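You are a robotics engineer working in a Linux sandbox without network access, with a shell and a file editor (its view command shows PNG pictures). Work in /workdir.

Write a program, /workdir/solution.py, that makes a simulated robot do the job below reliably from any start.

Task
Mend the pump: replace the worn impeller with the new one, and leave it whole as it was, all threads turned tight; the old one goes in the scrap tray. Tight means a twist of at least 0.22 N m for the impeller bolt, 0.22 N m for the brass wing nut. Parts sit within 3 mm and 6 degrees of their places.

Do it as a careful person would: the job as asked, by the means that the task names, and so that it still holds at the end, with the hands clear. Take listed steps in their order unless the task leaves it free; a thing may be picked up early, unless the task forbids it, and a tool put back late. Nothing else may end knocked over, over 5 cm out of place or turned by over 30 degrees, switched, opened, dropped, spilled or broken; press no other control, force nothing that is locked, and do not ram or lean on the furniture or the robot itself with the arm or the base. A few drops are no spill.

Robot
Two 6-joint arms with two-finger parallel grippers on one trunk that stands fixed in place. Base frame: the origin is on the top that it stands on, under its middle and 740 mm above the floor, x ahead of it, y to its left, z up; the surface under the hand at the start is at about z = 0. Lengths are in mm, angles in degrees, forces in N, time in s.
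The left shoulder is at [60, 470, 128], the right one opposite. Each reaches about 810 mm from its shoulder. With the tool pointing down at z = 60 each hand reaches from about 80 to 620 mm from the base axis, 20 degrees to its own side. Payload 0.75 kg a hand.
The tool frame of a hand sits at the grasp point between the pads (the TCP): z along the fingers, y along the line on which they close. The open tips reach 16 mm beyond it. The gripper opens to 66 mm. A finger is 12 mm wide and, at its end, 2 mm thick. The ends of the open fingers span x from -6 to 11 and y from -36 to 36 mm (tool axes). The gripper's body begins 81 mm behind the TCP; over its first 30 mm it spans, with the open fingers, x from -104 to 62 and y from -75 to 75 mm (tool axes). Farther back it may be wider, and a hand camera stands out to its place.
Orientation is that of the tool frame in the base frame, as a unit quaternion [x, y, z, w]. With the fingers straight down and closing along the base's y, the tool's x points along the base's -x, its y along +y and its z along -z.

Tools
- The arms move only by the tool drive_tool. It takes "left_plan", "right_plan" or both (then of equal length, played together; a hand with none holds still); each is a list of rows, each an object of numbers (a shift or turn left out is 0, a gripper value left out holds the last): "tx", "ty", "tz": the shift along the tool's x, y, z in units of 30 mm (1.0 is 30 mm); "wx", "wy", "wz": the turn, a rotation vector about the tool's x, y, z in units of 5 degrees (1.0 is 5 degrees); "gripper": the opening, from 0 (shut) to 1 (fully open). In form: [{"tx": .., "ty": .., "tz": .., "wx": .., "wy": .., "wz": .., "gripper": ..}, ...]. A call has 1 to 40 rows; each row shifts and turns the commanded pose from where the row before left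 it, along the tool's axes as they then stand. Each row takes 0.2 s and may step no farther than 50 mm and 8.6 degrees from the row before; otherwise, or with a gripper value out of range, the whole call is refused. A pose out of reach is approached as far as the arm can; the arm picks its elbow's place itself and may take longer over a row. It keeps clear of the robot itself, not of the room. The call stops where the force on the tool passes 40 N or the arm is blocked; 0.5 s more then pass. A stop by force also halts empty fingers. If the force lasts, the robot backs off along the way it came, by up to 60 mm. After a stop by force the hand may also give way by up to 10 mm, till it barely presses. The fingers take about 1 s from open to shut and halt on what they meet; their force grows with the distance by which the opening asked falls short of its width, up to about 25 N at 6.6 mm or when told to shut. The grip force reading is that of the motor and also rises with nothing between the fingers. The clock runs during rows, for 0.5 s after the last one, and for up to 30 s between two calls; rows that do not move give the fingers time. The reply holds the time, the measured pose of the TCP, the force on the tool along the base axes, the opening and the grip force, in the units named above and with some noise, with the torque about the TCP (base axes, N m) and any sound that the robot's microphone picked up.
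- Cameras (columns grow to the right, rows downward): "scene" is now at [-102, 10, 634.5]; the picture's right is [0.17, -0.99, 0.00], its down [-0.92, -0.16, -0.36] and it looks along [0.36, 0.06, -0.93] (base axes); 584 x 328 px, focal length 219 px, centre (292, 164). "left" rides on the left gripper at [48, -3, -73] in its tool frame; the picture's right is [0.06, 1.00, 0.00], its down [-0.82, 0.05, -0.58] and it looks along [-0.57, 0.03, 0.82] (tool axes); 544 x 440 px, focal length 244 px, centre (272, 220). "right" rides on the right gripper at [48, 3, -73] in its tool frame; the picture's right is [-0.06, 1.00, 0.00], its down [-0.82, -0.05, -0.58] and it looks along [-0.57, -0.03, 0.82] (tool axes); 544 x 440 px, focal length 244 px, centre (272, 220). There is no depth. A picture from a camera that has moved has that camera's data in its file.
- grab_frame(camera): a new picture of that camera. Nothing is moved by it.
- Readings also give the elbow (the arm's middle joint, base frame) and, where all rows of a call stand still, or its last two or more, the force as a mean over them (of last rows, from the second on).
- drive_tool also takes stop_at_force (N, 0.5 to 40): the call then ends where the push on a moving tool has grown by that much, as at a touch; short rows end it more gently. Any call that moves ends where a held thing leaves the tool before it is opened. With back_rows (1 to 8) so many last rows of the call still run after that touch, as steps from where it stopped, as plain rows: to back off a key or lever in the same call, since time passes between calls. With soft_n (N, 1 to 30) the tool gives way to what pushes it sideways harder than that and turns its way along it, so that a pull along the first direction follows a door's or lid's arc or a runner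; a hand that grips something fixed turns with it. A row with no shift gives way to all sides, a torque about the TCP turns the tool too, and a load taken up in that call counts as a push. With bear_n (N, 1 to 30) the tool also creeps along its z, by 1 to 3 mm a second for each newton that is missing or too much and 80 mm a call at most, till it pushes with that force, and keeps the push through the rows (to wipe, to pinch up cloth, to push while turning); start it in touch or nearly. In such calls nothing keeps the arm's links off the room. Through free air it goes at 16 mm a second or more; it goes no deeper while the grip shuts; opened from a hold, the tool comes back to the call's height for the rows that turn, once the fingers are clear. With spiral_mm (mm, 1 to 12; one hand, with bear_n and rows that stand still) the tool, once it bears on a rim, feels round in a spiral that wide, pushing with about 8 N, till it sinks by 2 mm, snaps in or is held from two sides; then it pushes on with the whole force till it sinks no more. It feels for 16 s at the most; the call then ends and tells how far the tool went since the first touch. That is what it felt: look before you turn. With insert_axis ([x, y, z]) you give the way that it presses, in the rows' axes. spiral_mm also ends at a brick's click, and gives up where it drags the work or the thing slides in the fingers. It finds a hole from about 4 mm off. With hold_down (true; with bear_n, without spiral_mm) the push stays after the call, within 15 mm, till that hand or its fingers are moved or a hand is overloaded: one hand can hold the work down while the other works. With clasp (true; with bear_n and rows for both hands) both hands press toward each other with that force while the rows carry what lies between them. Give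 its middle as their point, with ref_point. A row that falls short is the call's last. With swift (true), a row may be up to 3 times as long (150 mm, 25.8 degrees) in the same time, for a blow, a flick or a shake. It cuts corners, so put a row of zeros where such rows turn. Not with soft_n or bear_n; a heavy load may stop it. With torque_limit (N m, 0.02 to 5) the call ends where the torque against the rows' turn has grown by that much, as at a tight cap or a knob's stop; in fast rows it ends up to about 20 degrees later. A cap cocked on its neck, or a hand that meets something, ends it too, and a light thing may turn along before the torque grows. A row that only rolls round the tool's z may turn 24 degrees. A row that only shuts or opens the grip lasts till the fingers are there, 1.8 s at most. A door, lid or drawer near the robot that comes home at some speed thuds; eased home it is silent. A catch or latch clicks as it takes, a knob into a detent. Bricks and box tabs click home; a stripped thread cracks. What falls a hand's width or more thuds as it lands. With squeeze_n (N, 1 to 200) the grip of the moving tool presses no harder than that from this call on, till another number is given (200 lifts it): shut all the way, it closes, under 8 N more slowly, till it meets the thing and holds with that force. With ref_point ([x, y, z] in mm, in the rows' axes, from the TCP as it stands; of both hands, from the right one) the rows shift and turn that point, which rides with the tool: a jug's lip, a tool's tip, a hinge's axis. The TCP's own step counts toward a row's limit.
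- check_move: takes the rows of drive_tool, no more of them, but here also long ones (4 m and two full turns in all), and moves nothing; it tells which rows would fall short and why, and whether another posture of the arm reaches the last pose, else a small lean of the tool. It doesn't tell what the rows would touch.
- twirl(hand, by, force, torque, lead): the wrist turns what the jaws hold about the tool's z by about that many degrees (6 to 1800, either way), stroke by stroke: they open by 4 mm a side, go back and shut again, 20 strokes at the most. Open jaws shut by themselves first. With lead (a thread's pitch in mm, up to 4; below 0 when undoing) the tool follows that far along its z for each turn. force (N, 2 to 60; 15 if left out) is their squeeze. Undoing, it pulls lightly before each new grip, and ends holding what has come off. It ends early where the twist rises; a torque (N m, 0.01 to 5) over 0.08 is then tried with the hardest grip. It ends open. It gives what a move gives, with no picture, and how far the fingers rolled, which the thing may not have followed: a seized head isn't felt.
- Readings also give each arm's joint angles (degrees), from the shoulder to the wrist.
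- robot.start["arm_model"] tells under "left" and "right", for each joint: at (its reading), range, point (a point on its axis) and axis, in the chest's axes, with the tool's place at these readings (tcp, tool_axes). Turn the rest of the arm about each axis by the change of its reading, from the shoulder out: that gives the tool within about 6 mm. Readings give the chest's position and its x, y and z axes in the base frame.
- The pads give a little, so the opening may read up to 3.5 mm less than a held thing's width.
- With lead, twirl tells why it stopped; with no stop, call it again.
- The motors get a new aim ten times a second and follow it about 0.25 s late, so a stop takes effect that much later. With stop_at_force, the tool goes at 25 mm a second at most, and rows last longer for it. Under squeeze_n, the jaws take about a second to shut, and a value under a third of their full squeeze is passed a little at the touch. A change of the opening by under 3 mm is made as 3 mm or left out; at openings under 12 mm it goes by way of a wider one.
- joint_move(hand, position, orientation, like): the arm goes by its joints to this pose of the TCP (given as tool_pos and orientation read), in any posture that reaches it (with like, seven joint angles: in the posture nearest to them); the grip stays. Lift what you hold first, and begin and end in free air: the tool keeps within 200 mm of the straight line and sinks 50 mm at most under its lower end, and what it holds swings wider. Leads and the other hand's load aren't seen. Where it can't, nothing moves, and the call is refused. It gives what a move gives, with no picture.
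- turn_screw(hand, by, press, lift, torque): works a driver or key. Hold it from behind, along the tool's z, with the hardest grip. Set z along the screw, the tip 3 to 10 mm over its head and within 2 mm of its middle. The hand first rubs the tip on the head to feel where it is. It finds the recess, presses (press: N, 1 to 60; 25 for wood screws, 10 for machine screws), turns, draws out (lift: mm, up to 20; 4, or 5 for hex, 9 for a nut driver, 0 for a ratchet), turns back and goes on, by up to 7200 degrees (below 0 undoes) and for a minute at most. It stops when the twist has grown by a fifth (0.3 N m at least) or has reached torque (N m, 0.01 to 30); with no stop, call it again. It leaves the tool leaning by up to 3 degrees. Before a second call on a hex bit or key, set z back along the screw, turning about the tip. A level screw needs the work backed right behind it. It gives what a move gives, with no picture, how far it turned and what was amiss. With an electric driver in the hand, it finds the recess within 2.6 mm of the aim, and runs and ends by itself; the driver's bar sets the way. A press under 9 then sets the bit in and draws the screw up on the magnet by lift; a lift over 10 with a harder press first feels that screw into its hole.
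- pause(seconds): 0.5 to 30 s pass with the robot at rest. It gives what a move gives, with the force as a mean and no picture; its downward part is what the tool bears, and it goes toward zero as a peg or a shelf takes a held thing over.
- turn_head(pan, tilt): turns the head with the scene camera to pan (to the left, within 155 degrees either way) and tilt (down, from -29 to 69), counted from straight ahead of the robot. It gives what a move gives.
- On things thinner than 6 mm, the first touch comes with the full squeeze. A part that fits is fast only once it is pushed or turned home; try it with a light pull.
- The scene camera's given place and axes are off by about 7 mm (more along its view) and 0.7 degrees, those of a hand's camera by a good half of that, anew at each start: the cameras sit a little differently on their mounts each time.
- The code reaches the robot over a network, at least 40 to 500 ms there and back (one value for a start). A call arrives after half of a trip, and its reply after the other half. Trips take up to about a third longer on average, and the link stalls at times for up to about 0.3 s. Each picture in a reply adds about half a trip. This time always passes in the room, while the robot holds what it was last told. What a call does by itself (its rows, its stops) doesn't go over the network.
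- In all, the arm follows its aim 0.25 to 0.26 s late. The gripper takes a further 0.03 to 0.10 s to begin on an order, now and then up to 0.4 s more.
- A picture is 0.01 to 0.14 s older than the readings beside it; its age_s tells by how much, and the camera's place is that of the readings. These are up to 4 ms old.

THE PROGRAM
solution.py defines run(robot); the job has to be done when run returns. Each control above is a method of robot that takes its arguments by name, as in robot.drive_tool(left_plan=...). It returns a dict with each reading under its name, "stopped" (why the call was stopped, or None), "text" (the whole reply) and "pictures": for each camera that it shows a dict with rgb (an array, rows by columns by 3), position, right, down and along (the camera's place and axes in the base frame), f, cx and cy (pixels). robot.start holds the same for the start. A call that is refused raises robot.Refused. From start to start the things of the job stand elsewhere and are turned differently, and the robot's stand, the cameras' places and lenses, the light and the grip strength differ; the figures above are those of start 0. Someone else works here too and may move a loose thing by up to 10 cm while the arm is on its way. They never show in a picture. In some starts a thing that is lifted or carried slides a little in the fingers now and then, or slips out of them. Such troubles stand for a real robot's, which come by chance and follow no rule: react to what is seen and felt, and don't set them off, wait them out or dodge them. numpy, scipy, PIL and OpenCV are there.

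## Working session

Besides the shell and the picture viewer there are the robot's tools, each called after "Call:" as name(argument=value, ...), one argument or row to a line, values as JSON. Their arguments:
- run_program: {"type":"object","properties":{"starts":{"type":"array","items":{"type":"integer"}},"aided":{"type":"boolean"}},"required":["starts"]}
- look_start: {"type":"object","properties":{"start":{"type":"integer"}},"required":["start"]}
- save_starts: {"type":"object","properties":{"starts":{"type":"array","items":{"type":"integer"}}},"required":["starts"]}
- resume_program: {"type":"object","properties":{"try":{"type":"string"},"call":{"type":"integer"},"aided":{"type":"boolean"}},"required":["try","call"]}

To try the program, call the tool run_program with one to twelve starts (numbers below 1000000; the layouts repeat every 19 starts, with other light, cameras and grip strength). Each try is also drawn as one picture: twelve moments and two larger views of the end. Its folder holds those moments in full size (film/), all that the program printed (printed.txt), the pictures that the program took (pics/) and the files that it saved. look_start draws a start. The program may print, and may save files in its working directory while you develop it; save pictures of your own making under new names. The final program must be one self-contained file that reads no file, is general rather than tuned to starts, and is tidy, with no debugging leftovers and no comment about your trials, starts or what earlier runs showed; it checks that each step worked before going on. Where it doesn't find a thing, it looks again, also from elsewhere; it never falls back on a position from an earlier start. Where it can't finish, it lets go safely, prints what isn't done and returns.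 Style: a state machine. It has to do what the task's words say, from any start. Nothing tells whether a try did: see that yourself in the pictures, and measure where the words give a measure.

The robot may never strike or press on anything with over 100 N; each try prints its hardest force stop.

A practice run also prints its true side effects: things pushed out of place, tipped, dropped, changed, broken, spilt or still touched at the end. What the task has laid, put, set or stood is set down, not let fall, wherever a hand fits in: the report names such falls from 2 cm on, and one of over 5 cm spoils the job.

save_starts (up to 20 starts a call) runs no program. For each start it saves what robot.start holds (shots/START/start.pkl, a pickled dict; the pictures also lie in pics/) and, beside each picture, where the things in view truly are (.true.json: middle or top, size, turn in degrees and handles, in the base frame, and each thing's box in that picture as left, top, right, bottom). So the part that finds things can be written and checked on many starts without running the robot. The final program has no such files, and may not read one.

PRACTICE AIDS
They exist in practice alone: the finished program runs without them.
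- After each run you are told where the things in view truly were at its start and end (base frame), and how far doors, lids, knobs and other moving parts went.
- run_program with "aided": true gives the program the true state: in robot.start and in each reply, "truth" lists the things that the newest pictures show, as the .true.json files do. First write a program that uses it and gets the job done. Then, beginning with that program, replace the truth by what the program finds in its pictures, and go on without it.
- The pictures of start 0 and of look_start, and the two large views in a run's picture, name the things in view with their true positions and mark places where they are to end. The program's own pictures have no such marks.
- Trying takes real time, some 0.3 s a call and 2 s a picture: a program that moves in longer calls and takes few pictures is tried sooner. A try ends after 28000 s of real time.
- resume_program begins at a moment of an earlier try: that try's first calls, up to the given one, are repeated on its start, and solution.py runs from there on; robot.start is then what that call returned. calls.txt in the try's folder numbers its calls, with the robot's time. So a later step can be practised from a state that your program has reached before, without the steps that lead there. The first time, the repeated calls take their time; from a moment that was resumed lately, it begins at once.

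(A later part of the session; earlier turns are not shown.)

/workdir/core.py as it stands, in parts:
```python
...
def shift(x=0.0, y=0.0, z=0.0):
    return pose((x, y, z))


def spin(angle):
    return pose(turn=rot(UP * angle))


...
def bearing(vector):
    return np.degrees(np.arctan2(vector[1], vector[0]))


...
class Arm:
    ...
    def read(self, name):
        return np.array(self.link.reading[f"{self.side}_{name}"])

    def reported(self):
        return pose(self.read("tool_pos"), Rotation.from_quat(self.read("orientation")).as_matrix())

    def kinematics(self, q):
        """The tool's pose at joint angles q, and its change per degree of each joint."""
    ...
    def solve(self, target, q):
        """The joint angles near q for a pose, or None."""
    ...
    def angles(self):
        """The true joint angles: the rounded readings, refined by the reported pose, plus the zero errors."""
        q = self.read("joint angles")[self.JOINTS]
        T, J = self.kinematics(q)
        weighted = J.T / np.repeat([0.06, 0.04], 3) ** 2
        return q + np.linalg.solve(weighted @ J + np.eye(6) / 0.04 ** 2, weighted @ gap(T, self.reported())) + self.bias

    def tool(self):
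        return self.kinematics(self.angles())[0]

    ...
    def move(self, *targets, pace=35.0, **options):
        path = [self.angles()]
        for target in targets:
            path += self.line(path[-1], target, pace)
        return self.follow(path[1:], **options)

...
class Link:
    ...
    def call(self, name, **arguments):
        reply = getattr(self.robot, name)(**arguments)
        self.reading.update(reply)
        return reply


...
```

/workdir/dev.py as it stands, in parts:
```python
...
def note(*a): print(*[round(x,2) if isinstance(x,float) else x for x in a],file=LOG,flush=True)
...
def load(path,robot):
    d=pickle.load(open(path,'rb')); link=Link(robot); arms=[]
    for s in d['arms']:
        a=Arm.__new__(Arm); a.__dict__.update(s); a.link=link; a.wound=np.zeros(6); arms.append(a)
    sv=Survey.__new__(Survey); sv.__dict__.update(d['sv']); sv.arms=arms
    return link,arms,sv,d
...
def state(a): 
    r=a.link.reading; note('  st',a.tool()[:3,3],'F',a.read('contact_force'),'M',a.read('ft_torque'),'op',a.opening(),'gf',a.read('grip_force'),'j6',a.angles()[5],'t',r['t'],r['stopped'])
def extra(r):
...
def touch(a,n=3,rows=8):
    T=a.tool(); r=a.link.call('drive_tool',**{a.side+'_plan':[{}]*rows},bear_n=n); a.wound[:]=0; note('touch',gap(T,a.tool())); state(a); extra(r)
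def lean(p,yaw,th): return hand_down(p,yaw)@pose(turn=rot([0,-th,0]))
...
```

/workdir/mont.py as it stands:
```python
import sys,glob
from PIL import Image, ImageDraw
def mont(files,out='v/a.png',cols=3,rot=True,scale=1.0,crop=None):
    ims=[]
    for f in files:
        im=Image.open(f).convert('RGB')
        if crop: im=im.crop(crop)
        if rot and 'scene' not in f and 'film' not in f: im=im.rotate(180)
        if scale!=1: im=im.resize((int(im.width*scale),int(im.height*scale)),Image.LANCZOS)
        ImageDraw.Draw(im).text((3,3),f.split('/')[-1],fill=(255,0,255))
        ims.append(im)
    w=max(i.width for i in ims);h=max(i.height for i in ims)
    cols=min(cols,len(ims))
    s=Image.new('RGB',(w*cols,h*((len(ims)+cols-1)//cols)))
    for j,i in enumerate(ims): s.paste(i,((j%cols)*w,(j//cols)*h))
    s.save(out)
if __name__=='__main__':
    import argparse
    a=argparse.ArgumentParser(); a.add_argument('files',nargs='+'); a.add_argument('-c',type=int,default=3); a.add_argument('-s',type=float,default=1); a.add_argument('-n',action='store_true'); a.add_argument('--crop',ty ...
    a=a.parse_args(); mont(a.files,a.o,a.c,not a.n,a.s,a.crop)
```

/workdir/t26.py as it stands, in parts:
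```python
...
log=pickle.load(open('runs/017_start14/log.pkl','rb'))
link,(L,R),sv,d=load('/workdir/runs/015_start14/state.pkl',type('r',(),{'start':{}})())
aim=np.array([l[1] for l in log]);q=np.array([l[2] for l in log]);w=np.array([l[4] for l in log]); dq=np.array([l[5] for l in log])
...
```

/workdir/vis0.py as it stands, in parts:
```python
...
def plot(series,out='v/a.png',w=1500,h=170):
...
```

```bash
cd /workdir; cat runs/027_start14/log.txt; python mont.py runs/027_start14/pics/*.png -c 3
```

```text
    settle 2 [ 0.09  0.73  1.75  0.12 -0.09  0.1 ]
  st [ 267.91 -186.73   93.66] F [-2.8 -8.5 -0.5] M [0.25 0.09 0.1 ] op 65.6 gf 0.1 j6 90.7 t 455.6 None
  st [ 268.09 -186.43   93.89] F [-3.1 -9.2 -0.1] M [ 0.15 -0.02  0.01] op 9.9 gf 33.0 j6 90.87 t 457.6 None
  st [ 266.89 -187.86  152.26] F [ 1.5  1.  -8.8] M [ 0.26 -0.1   0.13] op 9.7 gf 33.0 j6 82.41 t 460.6 None
[('ex key', [258.0, -185.0, 215.0], -1.0, 3, [155.0, 275.0])]
[76.24 18.27 69.04 -0.17 62.73  0.48]
(2, -0.2) q [ 0.05 -0.06  0.27  0.02 -0.19  0.16] tip [-0.32  0.72 -1.01] F [14.48 -0.55  3.4 ]
(2, -0.2) q [ 0.07 -0.3   0.91  0.02 -0.75  0.13] tip [-0.59  0.87 -2.13] F [19.84 -0.12  5.4 ]
(2, -0.2) q [ 0.08 -0.31  0.89 -0.02 -0.53  0.17] tip [-1.53  0.86 -2.24] F [ 4.58 -0.18 -4.  ]
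(2, -0.2) q [ 0.08 -0.58  0.87  0.21 -0.59  0.12] tip [-1.29  1.85  0.46] F [14.81  1.39  1.1 ]
(2, -0.2) q [ 0.07 -0.6   0.85  0.21 -0.58  0.11] tip [-1.22  1.75  0.84] F [ 7.81  0.13 -3.2 ]
(2, -0.2) q [ 0.05 -0.79  0.88  0.22 -0.51  0.15] tip [-1.74  1.63  2.26] F [ 7.22  0.8  -3.5 ]
(2, -0.2) q [ 0.05 -1.32  0.9   0.08 -0.84  0.09] tip [-0.51  0.94  7.68] F [21.25 -0.8   6.1 ]
(2, -0.2) q [ 0.05 -1.38  0.97  0.08 -0.87  0.09] tip [-0.72  0.89  7.77] F [12.06 -0.76 -1.3 ]
(2, 0.2) q [ 0.07 -1.4   0.96  0.03 -0.86  0.11] tip [-0.71  0.92  8.06] F [16.91 -0.76  2.1 ]
(2, 0.2) q [ 0.08 -1.42  0.95  0.03 -0.79  0.11] tip [-0.99  0.97  8.17] F [ 7.28 -0.22 -1.8 ]
(2, 0.2) q [ 0.08 -1.44  1.    0.03 -0.76  0.12] tip [-1.34  0.99  7.99] F [17.83 -0.74  4.9 ]
(2, 0.2) q [ 0.08 -1.46  1.03  0.02 -0.65  0.12] tip [-1.96  0.97  7.8 ] F [-0.9   0.29 -4.  ]
(2, 0.2) q [ 0.09 -1.49  1.03  0.02 -0.64  0.12] tip [-2.06  1.05  7.99] F [ 6.33 -0.15  1.4 ]
(2, 0.2) q [ 0.08 -1.49  1.05  0.22 -0.73  0.17] tip [-1.73  1.96  8.06] F [-1.02 -0.46 -3.4 ]
(2, 0.2) q [ 0.11 -1.49  1.05  0.19 -0.89  0.15] tip [-0.97  2.02  8.37] F [-3.17 -0.91 -3.5 ]
(2, 0.2) q [ 0.09 -1.49  1.03  0.22 -0.74  0.17] tip [-1.61  1.99  8.15] F [ 2.69 -0.45  2.3 ]
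(2, 0.2) q [ 0.11 -1.51  1.21  0.18 -1.03  0.1 ] tip [-1.05  1.95  7.58] F [-3.27 -0.52 -2.1 ]
(2, 0.2) q [ 0.09 -1.47  1.15  0.34 -0.71  0.12] tip [-2.27  2.55  7.1 ] F [-1.9   1.38  1.9 ]
(2, 0.2) q [ 0.1  -1.5   1.2   0.08 -0.83  0.11] tip [-1.9   1.46  7.27] F [-1.76 -1.58  2.5 ]
(2, 0.2) q [ 0.12 -1.31  1.18  0.08 -0.65  0.15] tip [-2.6   1.63  5.3 ] F [-12.32   0.17  -5.1 ]
(1, 0.05) q [ 0.1  -1.19  1.15  0.1  -0.61  0.14] tip [-2.57  1.54  4.32] F [-12.52   0.12  -4.8 ]
(1, 0.05) q [ 0.1  -1.16  1.1   0.1  -0.59  0.15] tip [-2.47  1.56  4.33] F [-11.93  -0.55  -3.4 ]
(1, 0.05) q [ 0.21 -1.16  1.1   0.11 -0.54  0.21] tip [-2.69  2.62  4.32] F [-11.54  -0.04  -4.  ]
(1, 0.05) q [ 0.23 -1.14  1.09  0.09 -0.48  0.22] tip [-2.93  2.79  4.03] F [-16.39  -1.27  -7.3 ]
(1, 0.05) q [ 0.41 -1.09  1.01  0.01 -0.46  0.41] tip [-2.65  4.22  4.13] F [-11.06  -0.74  -4.7 ]
(1, 0.05) q [ 0.41 -1.09  0.99  0.01 -0.47  0.41] tip [-2.54  4.25  4.22] F [-10.16  -0.62  -4.8 ]
(1, 0.05) q [ 0.42 -1.08  0.98  0.01 -0.47  0.42] tip [-2.47  4.37  4.22] F [-10.86  -0.28  -3.7 ]
(1, 0.05) q [ 0.43 -1.07  0.97  0.01 -0.48  0.42] tip [-2.39  4.49  4.22] F [-6.16 -0.12 -0.6 ]
(1, -0.05) q [ 0.43 -1.05  0.96  0.01 -0.47  0.42] tip [-2.39  4.49  4.11] F [-5.99 -0.39 -0.5 ]
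(1, -0.05) q [ 0.45 -1.04  0.95 -0.   -0.48  0.44] tip [-2.32  4.62  4.11] F [-7.3  -0.51 -2.3 ]
(1, -0.05) q [ 0.44 -1.02  0.92 -0.   -0.45  0.43] tip [-2.3   4.52  4.03] F [-1.5   0.24  1.1 ]
(1, -0.05) q [ 0.43 -1.02  0.96  0.01 -0.49  0.43] tip [-2.33  4.52  3.82] F [-0.83  0.82  0.1 ]
(1, -0.05) q [ 0.42 -1.01  0.97  0.01 -0.49  0.42] tip [-2.32  4.42  3.73] F [-13.1   0.8  -4.8]
(1, -0.05) q [ 0.42 -1.    0.93  0.01 -0.45  0.42] tip [-2.3   4.42  3.84] F [-12.05  -0.07  -5.2 ]
(1, -0.05) q [ 0.35 -0.99  0.9   0.03 -0.46  0.46] tip [-2.13  3.9   3.93] F [-8.91  1.35 -2.  ]
(1, -0.05) q [ 0.34 -0.99  0.9   0.05 -0.46  0.4 ] tip [-2.11  3.77  3.93] F [-5.17  0.44 -1.4 ]
(1, -0.05) q [ 0.33 -0.96  0.84  0.05 -0.4   0.4 ] tip [-2.14  3.67  3.92] F [-4.08  1.03 -1.4 ]
(1, -0.05) q [ 0.15 -0.96  0.87  0.11 -0.4   0.26] tip [-2.3   2.2   3.74] F [-6.06  0.32 -1.9 ]
(3, 0.1) q [ 0.13 -0.94  0.85  0.12 -0.36  0.24] tip [-2.35  1.99  3.61] F [1.18 1.02 2.4 ]
(3, 0.1) q [ 0.13 -0.94  0.87  0.12 -0.35  0.24] tip [-2.47  1.97  3.43] F [ 2.91 -0.09  3.5 ]
(3, 0.1) q [ 0.16 -0.92  1.    0.13 -0.64  0.26] tip [-1.7   2.32  2.92] F [7.42 0.85 6.6 ]
(3, 0.1) q [ 0.13 -0.89  1.27  0.12 -0.78  0.25] tip [-2.21  2.04  1.04] F [8.58 0.73 6.5 ]
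(3, 0.1) q [ 0.13 -0.9   1.34  0.29 -0.81  0.18] tip [-2.42  2.74  0.64] F [6.55 0.63 5.1 ]
(3, 0.1) q [ 0.07 -0.89  1.56  0.31 -0.89  0.18] tip [-3.03  2.25 -0.84] F [7.37 1.05 5.4 ]
(3, 0.1) q [ 0.08 -0.91  1.98  0.31 -1.15  0.18] tip [-3.67  2.32 -3.14] F [8.   0.17 5.3 ]
(3, 0.1) q [ 0.07 -0.9   1.99  0.07 -1.13  0.16] tip [-3.82  1.1  -3.25] F [ 5.68 -0.42  3.1 ]
(3, -0.1) q [ 0.05 -0.86  1.98  0.23 -0.86  0.17] tip [-5.01  1.7  -4.01] F [-8.08  0.12 -3.3 ]
(3, -0.1) q [ 0.05 -0.88  1.98  0.23 -0.79  0.17] tip [-5.37  1.62 -3.99] F [-6.62  0.07 -3.7 ]
(3, -0.1) q [ 0.05 -0.88  1.94  0.17 -0.67  0.18] tip [-5.69  1.4  -3.91] F [-2.89 -0.01 -0.4 ]
(3, -0.1) q [ 0.06 -0.86  1.9   0.13 -0.68  0.15] tip [-5.49  1.24 -3.79] F [-13.65  -1.5   -7.1 ]
(3, -0.1) q [ 0.08 -0.86  1.4   0.15 -0.49  0.16] tip [-4.17  1.59 -0.71] F [-16.81  -0.45  -8.7 ]
(3, -0.1) q [ 0.06 -0.87  1.2   0.11 -0.35  0.15] tip [-3.93  1.25  0.57] F [-13.24   0.15  -6.4 ]
(3, -0.1) q [ 0.05 -0.86  1.18  0.11 -0.36  0.15] tip [-3.76  1.08  0.66] F [-8.07 -1.12 -3.2 ]
(3, -0.1) q [ 0.06 -0.84  1.07  0.09 -0.37  0.19] tip [-3.22  1.17  1.25] F [-16.03  -0.66  -8.8 ]
(3, -0.1) q [ 0.07 -0.82  1.    0.04 -0.34  0.21] tip [-3.07  1.02  1.45] F [-11.1   -0.96  -5.7 ]
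(3, -0.1) q [ 0.08 -0.79  1.06  0.08 -0.99  0.17] tip [-0.31  1.23  1.82] F [ 6.82 -0.02  3.7 ]
(4, 0.1) q [ 0.09 -0.8   1.08  0.02 -0.99  0.18] tip [-0.42  1.14  1.72] F [2.79 0.4  2.2 ]
(4, 0.1) q [ 0.06 -0.82  1.09  0.33 -0.96  0.19] tip [-0.6   2.31  1.83] F [-0.32  0.44  0.3 ]
(4, 0.1) q [ 0.05 -0.82  1.09  0.33 -0.97  0.18] tip [-0.58  2.21  1.83] F [-0.12  0.48 -0.1 ]
(4, 0.1) q [ 0.05 -0.82  1.09  0.33 -0.97  0.18] tip [-0.58  2.21  1.83] F [ 0.05 -0.19  0.3 ]
(4, 0.1) q [ 0.07 -0.83  1.12  0.48 -0.99  0.17] tip [-0.6   3.03  1.76] F [0.51 0.44 0.4 ]
(4, 0.1) q [ 0.07 -0.83  1.12  0.48 -0.99  0.17] tip [-0.6   3.03  1.76] F [ 1.26  1.56 -0.5 ]
(4, 0.1) q [ 0.07 -0.84  1.16  0.48 -1.04  0.17] tip [-0.55  3.03  1.66] F [-0.03  0.51  0.7 ]
(4, 0.1) q [ 0.04 -0.76  1.05  0.73 -1.02  0.14] tip [-0.14  3.95  1.66] F [-4.22  0.37 -3.3 ]
(4, -0.1) q [ 0.04 -0.77  1.05  0.74 -1.03  0.18] tip [-0.12  3.99  1.76] F [-1.26  0.09 -1.3 ]
(4, -0.1) q [ 0.03 -0.77  1.05  0.76 -1.03  0.17] tip [-0.12  3.99  1.76] F [-0.7   0.34 -0.1 ]
(4, -0.1) q [-0.   -0.76  1.04  0.81 -1.03  0.15] tip [-0.06  3.86  1.76] F [-3.69  0.3  -1.8 ]
(4, -0.1) q [-0.01 -0.76  1.04  0.8  -1.03  0.14] tip [-0.04  3.76  1.76] F [-2.74  0.23 -1.6 ]
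(4, -0.1) q [-0.   -0.82  1.11  0.64 -0.64  0.16] tip [-2.16  3.12  1.17] F [-9.53  0.57 -4.9 ]
(4, -0.1) q [ 0.   -0.78  1.01  0.64 -0.56  0.16] tip [-2.09  3.15  1.38] F [-7.62  0.34 -4.2 ]
(4, -0.1) q [-0.01 -0.79  1.    0.64 -0.56  0.16] tip [-2.06  3.05  1.47] F [-7.4  -0.12 -3.9 ]
(4, -0.1) q [-0.03 -0.8   1.01  0.08 -0.77  0.16] tip [-1.1   0.27  1.94] F [3.81 0.04 3.5 ]
(4, -0.1) q [-0.03 -0.79  1.02  0.08 -0.77  0.16] tip [-1.12  0.27  1.75] F [ 3.76 -1.01  2.9 ]
(4, -0.1) q [-0.02 -0.8   1.04  0.08 -0.83  0.16] tip [-0.96  0.29  1.74] F [9.68 0.5  6.  ]
(5, 0.1) q [-0.02 -0.8   1.09  0.08 -0.87  0.16] tip [-0.99  0.29  1.53] F [9.72 0.3  4.1 ]
(5, 0.1) q [-0.02 -0.77  1.12  0.08 -0.88  0.16] tip [-1.05  0.29  1.05] F [ 8.59 -0.09  5.4 ]
(5, 0.1) q [-0.02 -0.77  1.14 -0.09 -0.54  0.18] tip [-2.73 -0.44  0.36] F [-6.25 -0.97 -4.  ]
(5, 0.1) q [-0.02 -0.76  1.1  -0.09 -0.49  0.18] tip [-2.78 -0.44  0.46] F [-7.13 -0.78 -3.5 ]
(5, 0.1) q [-0.01 -0.75  1.08 -0.12 -0.46  0.12] tip [-2.8  -0.63  0.45] F [-1.6  -0.61 -0.7 ]
(5, 0.1) q [-0.01 -0.75  1.08 -0.12 -0.46  0.12] tip [-2.8  -0.63  0.45] F [-1.14  0.02 -0.9 ]
(5, 0.1) q [ 0.01 -0.76  0.99 -0.03  0.08  0.18] tip [-4.94  0.09  0.27] F [-13.8  -0.1  -8.4]
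(5, 0.1) q [ 0.03 -0.77  0.98 -0.07  0.05  0.15] tip [-4.75  0.03  0.48] F [-13.07  -0.12  -6.2 ]
(5, -0.1) q [ 0.02 -0.75  0.92 -0.07  0.08  0.15] tip [-4.59 -0.04  0.68] F [-11.47  -0.33  -7.7 ]
(5, -0.1) q [-0.01 -0.72  0.86 -0.02  0.11  0.12] tip [-4.51 -0.15  0.69] F [-11.78  -0.72  -6.3 ]
(5, -0.1) q [-0.02 -0.72  0.85  0.02  0.09  0.12] tip [-4.34 -0.05  0.89] F [-10.12   0.84  -5.8 ]
(5, -0.1) q [-0.   -0.7   0.79 -0.1   0.1   0.18] tip [-4.15 -0.37  1.  ] F [-5.39  0.49 -2.8 ]
(5, -0.1) q [-0.   -0.7   0.77 -0.1   0.1   0.18] tip [-4.03 -0.35  1.18] F [-10.89  -0.6   -5.5 ]
(5, -0.1) q [ 0.02 -0.71  0.82 -0.08 -0.44  0.16] tip [-1.73 -0.06  1.84] F [ 7.76 -0.09  4.8 ]
(5, -0.1) q [ 0.03 -0.71  0.83 -0.08 -0.44  0.16] tip [-1.77  0.04  1.75] F [ 2.21 -0.57  1.6 ]
(5, -0.1) q [ 0.03 -0.7   0.83 -0.08 -0.45  0.16] tip [-1.78  0.04  1.65] F [1.41 0.15 2.  ]
(5, -0.1) q [ 0.03 -0.7   0.81 -0.08 -0.45  0.16] tip [-1.67  0.06  1.75] F [-9.99  0.35 -5.6 ]
(5, -0.1) q [ 0.03 -0.7   0.79 -0.08 -0.46  0.16] tip [-1.55  0.09  1.93] F [-9.22  0.55 -4.9 ]
(6, 0.3) q [-0.   -0.69  0.76  0.22 -0.92  0.16] tip [0.69 1.15 2.83] F [8.58 0.73 5.  ]
(6, 0.3) q [-0.02 -0.69  0.8   0.21 -1.04  0.25] tip [1.1  0.98 2.71] F [8.54 0.52 6.  ]
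(6, 0.3) q [-0.   -0.69  0.93 -0.06 -0.75  0.93] tip [-0.8   0.57  1.35] F [-10.86  -0.28  -6.5 ]
(6, 0.3) q [-0.01 -0.69  0.91 -0.06 -0.7   0.93] tip [-0.95  0.55  1.46] F [-10.55  -0.3   -5.7 ]
(6, 0.3) q [-0.   -0.68  0.88 -0.1  -0.7   1.34] tip [-0.81  0.78  1.55] F [-2.23  0.26 -1.4 ]
(6, 0.3) q [-0.01 -0.68  0.88 -0.06 -0.7   1.66] tip [-0.82  1.14  1.55] F [-2.28  0.04 -0.4 ]
(6, 0.3) q [-0.02 -0.69  0.88 -0.05 -0.66  2.01] tip [-0.95  1.45  1.54] F [-5.99  0.44 -4.1 ]
(6, 0.3) q [-0.01 -0.68  0.84 -0.07 -0.56  2.07] tip [-1.24  1.53  1.57] F [-14.26   0.51  -7.9 ]
(6, -0.3) q [-0.01 -0.67  0.78 -0.07 -0.55  2.06] tip [-1.07  1.45  1.84] F [-12.39   0.05  -6.7 ]
(6, -0.3) q [ 0.   -0.63  0.71 -0.14 -0.53  2.07] tip [-0.82  1.29  1.95] F [-5.7  -0.31 -2.  ]
(6, -0.3) q [ 0.   -0.62  0.7  -0.1  -0.54  1.66] tip [-0.75  1.1   1.94] F [-5.    0.18 -1.8 ]
(6, -0.3) q [-0.01 -0.62  0.7  -0.06 -0.57  1.66] tip [-0.6   1.19  2.05] F [-4.37  0.13 -1.3 ]
(6, -0.3) q [-0.   -0.62  0.69 -0.04 -0.58  1.33] tip [-0.52  1.03  2.05] F [-3.8  -0.86 -0.4 ]
(6, -0.3) q [ 0.01 -0.61  0.69 -0.   -0.58  0.93] tip [-0.48  0.94  2.04] F [ 2.31 -0.55  2.1 ]
(6, -0.3) q [-0.02 -0.61  0.69  0.11 -0.58  0.44] tip [-0.52  0.76  1.95] F [2.57 0.86 3.  ]
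(6, -0.3) q [-0.02 -0.62  0.67  0.11 -0.56 -0.  ] tip [-0.52  0.36  2.22] F [2.52 1.05 1.3 ]
(6, -0.3) q [-0.02 -0.61  0.67  0.11 -0.57 -0.01] tip [-0.5   0.26  2.13] F [ 3.01 -0.47  2.1 ]
(6, -0.3) q [-0.03 -0.64  0.73  0.19 -0.63 -0.36] tip [-0.45  0.23  2.04] F [2.83 1.44 2.2 ]
```

View /workdir/v/a.png

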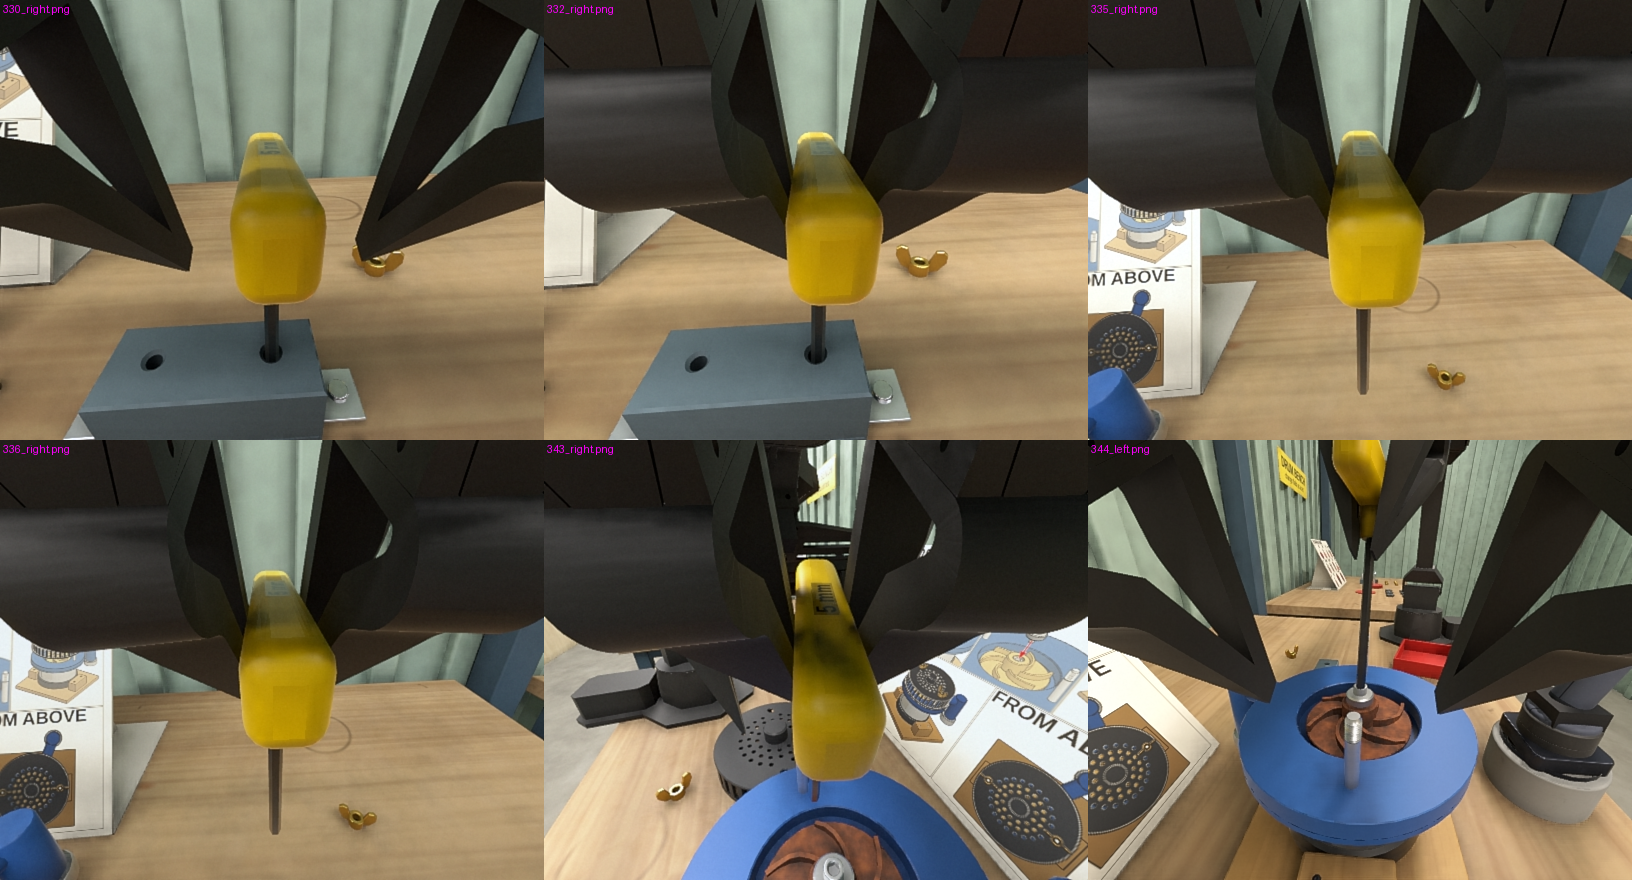

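```bash
cd /workdir; python - <<'E'
import pickle,numpy as np
np.set_printoptions(precision=2,suppress=True,linewidth=200)
L=pickle.load(open('runs/026_start14/log.pkl','rb'))
q0=L[25][1]; p0=L[25][2][:3,3]
for i in list(range(24,50))+list(range(69,84))+list(range(124,146)):
    t,q,T,c,F,M=L[i]; print(i,q-q0,T[:3,3]-p0,F,M)
E
```

```text
24 [ 0.01 -0.    0.    0.    0.    0.  ] [-0.1  0.   0. ] [-2.1 -6.  -3.4] [-0.06  0.01 -0.04]
25 [0. 0. 0. 0. 0. 0.] [0. 0. 0.] [-1.6 -4.3 -2.2] [-0.04  0.   -0.03]
26 [-0.    0.01 -0.09 -0.14  0.3   0.94] [ 0.31 -0.88 -0.01] [ -3.8 -15.3 -10.3] [0.25 0.01 0.08]
27 [ 0.01 -0.    0.45 -0.14 -0.28  0.64] [ 0.41  0.14 -2.49] [ 1.6 11.6  9.3] [-0.29  0.01 -0.08]
28 [ 0.04 -0.02  0.51 -0.15 -0.34  1.15] [ 0.23  0.24 -2.68] [1.4 3.9 3.1] [-0.06 -0.01  0.01]
29 [ 0.05 -0.    0.48 -0.07 -0.1   0.24] [-0.31 -0.31 -2.95] [-0.5 -6.2 -4.5] [0.02 0.07 0.03]
30 [ 0.08  0.03  0.41 -0.19 -0.07  0.85] [-0.2  -0.21 -2.85] [ -1.8 -10.7  -8.7] [ 0.17 -0.09  0.02]
31 [ 0.06  0.03  0.51 -0.12 -0.32  0.67] [-0.11  0.4  -3.11] [ 2.6 11.4  8.8] [-0.29  0.06  0.  ]
32 [ 0.09  0.02  0.74 -0.06 -0.4   0.99] [-0.58  0.43 -4.4 ] [0.7 2.2 0.9] [0.04 0.04 0.03]
33 [ 0.09  0.02  0.84 -0.07 -0.49  0.6 ] [-0.51  0.52 -4.92] [2.4 8.9 6.6] [-0.25 -0.02 -0.03]
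34 [ 0.09  0.01  0.87 -0.06 -0.43  0.86] [-0.6   0.29 -5.14] [-2.2 -7.4 -6.6] [ 0.2  -0.09  0.02]
35 [ 0.09  0.    0.89 -0.06 -0.46  0.55] [-0.6   0.31 -5.12] [ 0.3  0.6 -0.3] [ 0.02 -0.02 -0.02]
36 [ 0.08  0.02  0.85 -0.04 -0.35  0.91] [-0.61  0.13 -5.24] [-2.1 -7.2 -6.3] [ 0.26 -0.12  0.03]
37 [ 0.1   0.02  0.84 -0.07 -0.35  0.58] [-0.68  0.12 -5.14] [0.8 1.4 0.2] [ 0.   -0.03 -0.04]
38 [ 0.09  0.04  0.8  -0.05 -0.18  0.76] [-0.78 -0.25 -5.35] [ -3.9 -11.6  -7.7] [ 0.25 -0.18  0.  ]
39 [ 0.09  0.05  0.74 -0.05 -0.12  0.35] [-0.78 -0.34 -5.16] [ -4.2 -14.2 -10.3] [ 0.27 -0.12 -0.03]
40 [ 0.1   0.03  0.75 -0.1  -0.42  0.95] [-0.48  0.46 -4.53] [2.1 6.7 4.9] [-0.24  0.1   0.06]
41 [ 0.1   0.02  0.8  -0.23 -0.53  0.59] [ 0.02  0.56 -4.6 ] [3.4 9.6 7.6] [-0.31  0.04 -0.09]
42 [ 0.12  0.02  0.81 -0.15 -0.46  0.97] [-0.48  0.45 -4.74] [-1.7 -5.8 -6. ] [ 0.23 -0.08  0.04]
43 [ 0.11  0.02  0.81 -0.12 -0.46  0.61] [-0.5   0.45 -4.74] [-0.5  1.1  1.2] [ 0.02 -0.08 -0.08]
44 [ 0.12  0.02  0.81 -0.15 -0.46  0.97] [-0.48  0.45 -4.74] [0.8 4.6 2.9] [ 0.12 -0.11  0.05]
45 [ 0.12 -0.01  0.87 -0.14 -0.48  0.56] [-0.57  0.37 -4.89] [ 3.2 13.2  8.5] [-0.21  0.02 -0.06]
46 [ 0.1   0.04  0.8  -0.09 -0.35  0.68] [-0.6   0.23 -5.16] [-3.1 -9.1 -8. ] [ 0.24 -0.13  0.01]
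47 [ 0.09  0.02  0.82 -0.04 -0.39  0.32] [-0.69  0.28 -5.01] [-1.1 -2.  -2.3] [ 0.04 -0.04 -0.08]
48 [ 0.08  0.03  0.8  -0.06 -0.3   0.86] [-0.59  0.05 -5.03] [-1.9 -7.7 -6.3] [ 0.22 -0.1   0.04]
49 [ 0.1   0.03  0.78 -0.07 -0.28  0.5 ] [-0.7   0.03 -4.96] [-0.8 -1.5 -1.7] [ 0.08 -0.08 -0.08]
69 [ 0.03  0.05  0.81  0.06 -0.39  0.34] [-0.48  0.34 -5.23] [-1.3  0.4 -0.6] [ 0.04 -0.07 -0.07]
70 [ 0.03  0.06  0.81  0.06 -0.39  0.34] [-0.38  0.34 -5.23] [-0.5 -0.6 -1.3] [-0.01 -0.02 -0.05]
71 [ 0.02  0.06  0.94  0.07 -0.6   0.34] [-0.27  0.77 -5.79] [ 2.7 12.9  9.5] [-0.32  0.06  0.01]
72 [ 0.01  0.02  1.52  0.06 -0.99  0.32] [-0.08  0.97 -8.62] [ 3.1 13.5  8.8] [-0.3   0.06 -0.03]
73 [ 0.01  0.03  2.13  0.1  -1.44  0.28] [ -0.07   1.46 -12.06] [ 3.8 16.   9. ] [-0.31  0.06 -0.07]
74 [-0.   -0.    2.79  0.09 -1.85  0.27] [  0.12   1.52 -15.46] [ 4.1 17.4  9.8] [-0.29  0.08 -0.04]
75 [ 0.   -0.    3.11  0.08 -2.08  0.27] [  0.13   1.72 -17.18] [ 4.  16.4  9.7] [-0.3   0.07  0.  ]
76 [-0.   -0.03  3.58  0.08 -2.44  0.31] [  0.24   1.92 -19.48] [ 4.6 17.9 10.7] [-0.3   0.05 -0.04]
77 [ 0.01 -0.05  3.82  0.08 -2.68  0.31] [  0.15   2.24 -20.48] [ 5.  17.5  9.6] [-0.3   0.04 -0.02]
78 [ 0.01 -0.06  4.03  0.08 -2.88  0.28] [  0.24   2.46 -21.48] [ 4.1 18.3  8.9] [-0.29  0.08 -0.01]
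79 [ 0.   -0.08  4.52  0.08 -3.33  0.31] [  0.44   2.91 -23.87] [ 4.5 17.5  8.7] [-0.3   0.06 -0.02]
80 [ 0.01 -0.11  5.41  0.09 -3.87  0.24] [  0.32   2.92 -28.63] [ 5.8 20.2  9.8] [-0.27  0.02 -0.04]
81 [ 0.02 -0.14  5.48  0.1  -3.9   0.24] [  0.22   2.81 -28.73] [ 4.  19.7 10. ] [-0.32  0.06 -0.01]
82 [ 0.01 -0.16  5.5   0.12 -3.9   0.26] [  0.25   2.74 -28.71] [ 5.5 18.5  8.1] [-0.25  0.06  0.  ]
83 [ 0.   -0.18  5.53  0.12 -3.91  0.26] [  0.24   2.63 -28.7 ] [ 4.5 17.5  7.9] [-0.28  0.05 -0.04]
124 [ 0.19 -0.82  5.79 -0.33 -4.02  1.01] [ -0.48   0.89 -24.21] [ 1.4  2.2 -1.8] [0.14 0.05 0.06]
125 [ 0.16 -0.83  5.8  -0.2  -4.    0.63] [ -0.59   0.81 -24.2 ] [-1.   0.9 -0.4] [-0.1  -0.03 -0.07]
126 [ 0.16 -0.84  5.8  -0.19 -4.    0.5 ] [ -0.7    0.81 -24.1 ] [-0.3  1.1 -2.9] [ 0.17 -0.1  -0.05]
127 [ 0.15 -0.86  5.73 -0.17 -3.72  0.53] [ -0.89   0.03 -23.84] [-2.2 -7.8 -8.8] [ 0.24 -0.11 -0.03]
128 [ 0.16 -0.83  5.32 -0.2  -3.5   0.5 ] [ -0.8    0.13 -21.79] [ -2.9 -12.8 -10.4] [ 0.28 -0.1  -0.01]
129 [ 0.15 -0.84  4.99 -0.15 -3.23  0.58] [ -0.99  -0.09 -19.89] [ -3.6 -12.8 -10.6] [ 0.23 -0.11 -0.05]
130 [ 0.16 -0.85  4.79 -0.15 -3.02  0.58] [ -1.09  -0.38 -18.89] [ -3.8 -12.9 -10.9] [ 0.23 -0.1  -0.03]
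131 [ 0.12 -0.85  4.51 -0.12 -2.89  0.56] [ -0.87  -0.37 -17.17] [ -3.9 -14.3 -12.3] [ 0.28 -0.1  -0.02]
132 [ 0.14 -0.85  4.08 -0.16 -2.61  0.53] [ -0.88  -0.5  -14.78] [ -4.2 -15.5 -11.9] [ 0.27 -0.09 -0.02]
133 [ 0.13 -0.84  3.87 -0.16 -2.42  0.52] [ -0.89  -0.72 -13.78] [ -5.4 -15.6 -11.8] [ 0.24 -0.11 -0.03]
134 [ 0.11 -0.86  3.56 -0.12 -2.14  0.52] [ -0.98  -1.14 -12.05] [ -4.2 -15.8 -12.4] [ 0.28 -0.1  -0.05]
135 [ 0.11 -0.81  2.67 -0.14 -1.67  0.56] [-0.88 -1.06 -7.3 ] [ -4.6 -19.5 -12.4] [ 0.24 -0.06  0.  ]
136 [ 0.13 -0.81  2.45 -0.13 -1.47  0.57] [-1.08 -1.28 -6.11] [ -4.8 -19.5 -14.1] [ 0.23 -0.08 -0.03]
137 [ 0.15 -0.78  2.05 -0.17 -1.2   0.54] [-1.28 -1.39 -4.2 ] [ -5.8 -20.  -12.9] [ 0.23 -0.05 -0.02]
138 [ 0.13 -0.73  1.71 -0.17 -0.91  0.52] [-1.09 -1.69 -2.91] [ -4.8 -19.7 -13.2] [ 0.26 -0.1  -0.02]
139 [ 0.12 -0.76  1.52 -0.13 -0.65  0.56] [-1.28 -2.28 -1.83] [ -5.2 -21.3 -12.7] [ 0.26 -0.1  -0.02]
140 [ 0.12 -0.52  0.9  -0.17 -0.32  0.52] [-1.   -1.69 -0.5 ] [ -4.3 -21.  -14.5] [ 0.23 -0.04 -0.02]
141 [ 0.12 -0.52  0.87 -0.17 -0.33  0.52] [-1.   -1.62 -0.32] [ -5.5 -19.8 -13.5] [ 0.27 -0.09 -0.02]
142 [ 0.12 -0.49  0.8  -0.17 -0.31  0.52] [-1.   -1.52 -0.11] [ -4.2 -18.2 -11.4] [ 0.26 -0.11 -0.03]
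143 [ 0.13 -0.49  0.78 -0.17 -0.32  0.52] [-1.01 -1.44 -0.02] [ -4.1 -17.  -10.5] [ 0.2  -0.07 -0.02]
144 [ 0.13 -0.47  0.72 -0.13 -0.27  0.53] [-1.19 -1.37  0.1 ] [ -3.9 -10.2  -5.3] [ 0.07 -0.05 -0.05]
145 [ 0.13 -0.47  0.72 -0.13 -0.27  0.53] [-1.19 -1.37  0.1 ] [ -3.3 -10.3  -6.1] [ 0.08 -0.01 -0.03]
```

```bash
cd /workdir; cat > solution.py <<'E'
import sys; sys.path.insert(0,'/workdir')
from dev import *
def run(robot):
    link,(L,R),sv,d=load('/workdir/runs/015_start14/state.pkl',robot); a=R
    a.move(shift(z=20)@a.tool())
    link.call('pause',seconds=30); link.call('pause',seconds=30)
    az=bearing(a.tool()[:3,3]-a.shoulder)
    def test(tag,f,n=12):
        Q=[];F=[]
        for k in range(n):
            f((-1)**k); Q.append(a.angles()); F.append((spin(-az)[:3,:3]@a.read('contact_force'))[0])
        Q=np.array(Q); note(tag,'\n  F',np.round(F).astype(int),'\n  j5',Q[:,4]-Q[0,4],'\n  j3',Q[:,2]-Q[0,2],'\n  j4',Q[:,3]-Q[0,3],'\n  j1',Q[:,0]-Q[0,0])
        link.call('pause',seconds=20)
    def dr(rows,**o): link.call('drive_tool',right_plan=rows,**o)
    for w in (.2,.4,1,4,12): test(('roll',w),lambda s:dr([{'wz':s*w/5}]))
    for w in (.3,1,3): test(('ty',w),lambda s:dr([{'ty':s*w/30}]))
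    test('roll 10x.1',lambda s:dr([{'wz':s*.1/5}]*10))
    test('roll 1 rest',lambda s:dr([{'wz':s*1/5},{},{},{}]))
    test('roll 1 stopf',lambda s:dr([{'wz':s*1/5}],stop_at_force=35))
    test('roll 1 swift',lambda s:dr([{'wz':s*1/5}],swift=True))
    T=a.reported()
    def jm(s):
        U=T@spin(s*.5); link.call('joint_move',hand='right',position=list(map(float,U[:3,3])),orientation=list(map(float,Rotation.from_matrix(U[:3,:3]).as_quat())))
    test('joint_move',jm)
E
```

```text
(no output)
```

Call:
resume_program(
  try="015_start14",
  call=312,
  aided=true,
)

```text
start 14: the program ran to its end; ended at 991 s after 172 calls; force stops 0; side effects: pump key is still touched; picture: runs/028_start14/film.png
truly, at the start (base frame, mm): new impeller middle [122.0, -127.0, 10.0], turned -100.0 degrees; pump strainer middle [190.0, 50.0, 134.0], turned -90.0 degrees; brass wing nut middle [190.0, 112.0, 154.0], turned -90.0 degrees; brass wing nut middle [190.0, -12.0, 154.0], turned -90.0 degrees; worn impeller middle [190.0, 50.0, 108.0], turned -90.0 degrees; scrap tray top [63.0, -282.0, 4.0], turned 75.0 degrees; yellow hex key middle [259.0, -186.0, 62.0], turned 0.0 degrees; leaflet middle [446.0, 203.0, 133.0], turned -88.0 degrees; scrap tray middle [63.0, -282.0, 15.0], turned -105.0 degrees
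truly, at the end (base frame, mm): new impeller middle [122.0, -127.0, 10.0], turned -100.0 degrees; pump strainer middle [185.0, 257.0, 26.0], turned -90.0 degrees; impeller bolt middle [190.0, 50.0, 120.0], turned -90.0 degrees; brass wing nut middle [58.0, 232.0, 12.0], turned -148.0 degrees; brass wing nut middle [354.0, -276.0, 12.0], turned -113.0 degrees; worn impeller middle [190.0, 50.0, 108.0], turned -90.0 degrees; scrap tray top [63.0, -282.0, 4.0], turned 75.0 degrees; yellow hex key middle [192.0, 53.0, 194.0], turned 75.0 degrees; leaflet middle [446.0, 203.0, 133.0], turned -88.0 degrees; scrap tray middle [63.0, -282.0, 15.0], turned -105.0 degrees
```

```bash
cd /workdir; cat runs/028_start14/log.txt
```

```text
('roll', 0.2) 
  F [-2 -1 -2 -4 -2 -2 -4 -4 -3  2  2 -1] 
  j5 [ 0.   -0.   -0.   -0.01 -0.01 -0.01 -0.02 -0.02 -0.02 -0.02 -0.02 -0.02] 
  j3 [ 0.    0.01  0.   -0.01 -0.01  0.   -0.01 -0.01 -0.01 -0.04 -0.03 -0.02] 
  j4 [ 0.  0. -0. -0.  0.  0.  0.  0.  0.  0.  0.  0.] 
  j1 [ 0.   -0.   -0.01 -0.01  0.    0.    0.01  0.    0.    0.01  0.01  0.02]
('roll', 0.4) 
  F [ 2  8  6  0  0 -1  0  0  2  2  2  1] 
  j5 [ 0.   -0.1  -0.11 -0.1  -0.1  -0.1  -0.1  -0.1  -0.1  -0.09 -0.11 -0.11] 
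  j3 [0.   0.06 0.11 0.09 0.09 0.09 0.09 0.09 0.09 0.11 0.13 0.13] 
  j4 [ 0.   -0.07 -0.07 -0.07 -0.07 -0.07 -0.07 -0.07 -0.07 -0.07 -0.07 -0.07] 
  j1 [ 0.    0.01  0.01  0.01  0.01 -0.   -0.   -0.01 -0.01 -0.02 -0.02 -0.02]
('roll', 1) 
  F [-3  2 -3  2 -3  1 -3  8 -1  4 -1  4] 
  j5 [ 0.   -0.    0.03  0.03  0.03  0.03  0.02 -0.05 -0.02 -0.04 -0.04 -0.05] 
  j3 [ 0.    0.01 -0.01 -0.01 -0.01 -0.01  0.01  0.03  0.02  0.04  0.04  0.05] 
  j4 [0.   0.05 0.08 0.12 0.1  0.14 0.11 0.06 0.05 0.1  0.04 0.02] 
  j1 [ 0.   -0.01 -0.02 -0.02 -0.03 -0.03 -0.03 -0.03 -0.03 -0.03 -0.01 -0.01]
('roll', 4) 
  F [ 7 -9 -5 -1 -9  2  6 -2  6 -3  6 -2] 
  j5 [0.   0.15 0.37 0.07 0.45 0.27 0.24 0.15 0.15 0.19 0.11 0.13] 
  j3 [ 0.   -0.01 -0.13 -0.11 -0.17 -0.21 -0.21 -0.21 -0.16 -0.14 -0.16 -0.15] 
  j4 [ 0.    0.01 -0.2  -0.01 -0.08 -0.12 -0.09 -0.14 -0.03 -0.07 -0.11 -0.11] 
  j1 [ 0.    0.01 -0.02 -0.01 -0.03 -0.   -0.   -0.01 -0.03 -0.03 -0.02 -0.02]
('roll', 12) 
  F [  7 -10   1  -4   4  -3  -8  -9  -3   0  -9   1] 
  j5 [ 0.    0.33  0.33  0.31 -0.06  0.21  0.24  0.4   0.23 -0.05  0.26  0.26] 
  j3 [ 0.   -0.05 -0.04 -0.04 -0.02 -0.08 -0.12 -0.15 -0.16 -0.05 -0.01 -0.04] 
  j4 [ 0.    0.04  0.1   0.01 -0.12 -0.    0.14  0.1   0.12  0.04  0.03  0.05] 
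  j1 [ 0.    0.01 -0.01  0.    0.   -0.01 -0.03 -0.01 -0.03 -0.02  0.03  0.01]
('ty', 0.3) 
  F [4 4 3 3 3 2 2 2 2 3 2 1] 
  j5 [ 0.   -0.   -0.03 -0.08 -0.07 -0.09 -0.09 -0.09 -0.1  -0.1  -0.1  -0.1 ] 
  j3 [0.   0.01 0.05 0.09 0.1  0.13 0.13 0.13 0.14 0.14 0.14 0.14] 
  j4 [ 0.    0.    0.    0.    0.    0.    0.    0.   -0.05 -0.05 -0.05 -0.05] 
  j1 [0.   0.01 0.01 0.01 0.01 0.01 0.01 0.01 0.02 0.02 0.02 0.02]
('ty', 1) 
  F [ 5 -1  0 -2 -8 -2 -3 -2 -9 -8  3  3] 
  j5 [0.   0.01 0.01 0.01 0.01 0.04 0.04 0.04 0.06 0.09 0.09 0.05] 
  j3 [ 0.   -0.   -0.01 -0.01 -0.02 -0.07 -0.08 -0.08 -0.07 -0.13 -0.14 -0.1 ] 
  j4 [0. 0. 0. 0. 0. 0. 0. 0. 0. 0. 0. 0.] 
  j1 [0.   0.01 0.01 0.01 0.01 0.02 0.02 0.02 0.02 0.02 0.01 0.01]
('ty', 3) 
  F [ -7   0  -7 -14 -10 -10  -4  -9  -4   2   0   4] 
  j5 [0.   0.01 0.02 0.08 0.08 0.12 0.1  0.1  0.12 0.12 0.08 0.08] 
  j3 [ 0.   -0.08 -0.07 -0.09 -0.12 -0.17 -0.18 -0.19 -0.26 -0.26 -0.21 -0.21] 
  j4 [ 0.   -0.01  0.   -0.02 -0.07 -0.07 -0.03 -0.03 -0.03 -0.03 -0.03 -0.04] 
  j1 [ 0.   -0.06  0.   -0.    0.02  0.01 -0.01 -0.01  0.1  -0.02 -0.02 -0.03]
roll 10x.1 
  F [  3  -6   2   1  -3   3  -8   0  -7  -7 -12  -1] 
  j5 [ 0.   -0.01  0.04  0.03  0.04  0.03  0.17  0.15  0.28  0.27  0.43  0.41] 
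  j3 [ 0.   -0.   -0.07 -0.03 -0.03 -0.02 -0.08 -0.1  -0.19 -0.22 -0.29 -0.31] 
  j4 [ 0.   -0.03 -0.04 -0.05 -0.01  0.04  0.08  0.04  0.11  0.02  0.02 -0.01] 
  j1 [ 0.    0.04  0.02  0.04  0.03  0.01 -0.    0.   -0.02  0.05  0.05  0.05]
roll 1 rest 
  F [ -3   7  -7  -7   1   5  -3  -4  -4   2  -8 -12] 
  j5 [ 0.   -0.03  0.1   0.09 -0.31 -0.26 -0.27 -0.26 -0.22 -0.22  0.01  0.13] 
  j3 [ 0.    0.02  0.01 -0.02  0.03  0.17  0.18  0.16  0.14  0.15  0.15  0.07] 
  j4 [ 0.    0.03  0.07  0.07  0.2  -0.11  0.01  0.04 -0.01  0.17  0.16  0.14] 
  j1 [ 0.   -0.01 -0.02 -0.02 -0.03 -0.01 -0.01 -0.01 -0.01 -0.03 -0.04 -0.04]
roll 1 stopf 
  F [ 2  7  1  8  2  8  2 10 10 11 -2  2] 
  j5 [ 0.   -0.   -0.04 -0.04 -0.11 -0.13 -0.15 -0.36 -0.35 -0.54 -0.46 -0.44] 
  j3 [0.   0.01 0.06 0.07 0.13 0.1  0.11 0.18 0.2  0.49 0.5  0.5 ] 
  j4 [0.   0.06 0.04 0.08 0.14 0.12 0.04 0.   0.02 0.06 0.04 0.23] 
  j1 [ 0.   -0.01 -0.   -0.01 -0.02 -0.04 -0.04 -0.03 -0.03 -0.03 -0.03 -0.06]
roll 1 swift 
  F [-4  2 -3  2  8  9  1 -1 -5 -7  7 -9] 
  j5 [ 0.    0.02  0.02  0.07  0.01 -0.37 -0.29 -0.29 -0.16  0.02 -0.    0.17] 
  j3 [ 0.   -0.01 -0.01 -0.04 -0.04  0.17  0.15  0.18  0.15  0.13  0.13  0.08] 
  j4 [ 0.    0.03  0.05  0.13  0.12  0.06  0.04 -0.01  0.    0.01  0.07  0.12] 
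  j1 [ 0.   -0.   -0.01 -0.03 -0.03 -0.04 -0.04 -0.04 -0.06 -0.05 -0.   -0.01]
joint_move 
  F [  1 -10   6   6   2 -13 -12  -6 -12  -6 -13  -7] 
  j5 [0.   0.54 0.2  0.09 0.05 0.43 0.47 0.46 0.43 0.49 0.47 0.54] 
  j3 [ 0.   -0.01  0.07  0.1   0.15  0.18  0.14  0.13  0.14  0.08  0.11  0.04] 
  j4 [ 0.    0.09 -0.   -0.01  0.07  0.01 -0.03 -0.    0.   -0.01  0.01  0.  ] 
  j1 [ 0.   -0.   -0.01 -0.   -0.02 -0.02  0.   -0.   -0.01 -0.    0.    0.01]
```

```bash
cd /workdir
cat > t28.py <<'E'
from dev import *
import vis0
class Fake: pass
L=pickle.load(open('runs/026_start14/log.pkl','rb'))
r=Fake(); r.start=pickle.load(open('shots/14/start.pkl','rb'))
link,(Lf,a),sv,d=load('runs/015_start14/state.pkl',r)
T0=L[0][2]; W=[];TAU=[]
for t,q,T,c,F,M in L:
    aim=a.solve(T0@c,q); W.append(aim-q)
    K,J=a.kinematics(q); J=J.copy(); w=K[:3,3]-K[:3,2]*186
    Jv=J[:3]*180/np.pi/1000; Jw=J[3:]
    Jwr=Jv+np.cross(Jw.T,(w-K[:3,3])/1000).T
    TAU.append(np.r_[(Jwr.T@F)[:3],(Jw.T@M)[3:]])
W=np.array(W);TAU=np.array(TAU); ser=[]
for j in range(6):
    k=np.polyfit(W[:,j],TAU[:,j],1); print(j+1,k,np.corrcoef(W[:,j],TAU[:,j])[0,1],TAU[:,j].min(),TAU[:,j].max())
    ser.append((f'j{j+1}',[TAU[:,j],np.polyval(k,W[:,j])]))
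vis0.plot(ser)
print(a.points, a.axes, a.home)
E
python t28.py
```

```text
1 [0.56 0.09] 0.11337689552945426 -0.6611431522782129 0.7746098341372605
2 [-2.37 -1.19] -0.923283284270303 -1.7951206456466133 2.477636373573114
3 [-0.46  0.61] -0.13310380202917788 -1.9111899535378785 2.649490473989423
4 [ 0.13 -0.03] 0.3156573164685804 -0.11042357706738512 0.11160990714477519
5 [-0.   -0.02] -0.004362372109407499 -0.31995056038252756 0.32490551326055667
6 [-0.07 -0.01] -0.6023447361971073 -0.0800817792631514 0.07795728821987791
[[  60.1 -470.    80. ]
 [  60.1 -470.   128. ]
 [ 131.5 -346.8  398.7]
 [ 223.7 -187.5  476.8]
 [ 269.9 -107.8  515.9]
 [ 269.2 -108.9  411.1]] [[ 0.    0.    1.  ]
 [-0.87  0.5   0.  ]
 [-0.87  0.5   0.  ]
 [ 0.46  0.8   0.39]
 [-0.87  0.5   0.  ]
 [-0.01 -0.01 -1.  ]] [[  -1.     -0.     -0.01  268.6 ]
 [  -0.      1.     -0.01 -110.  ]
 [   0.01   -0.01   -1.    316.1 ]
 [   0.      0.      0.      1.  ]]
```

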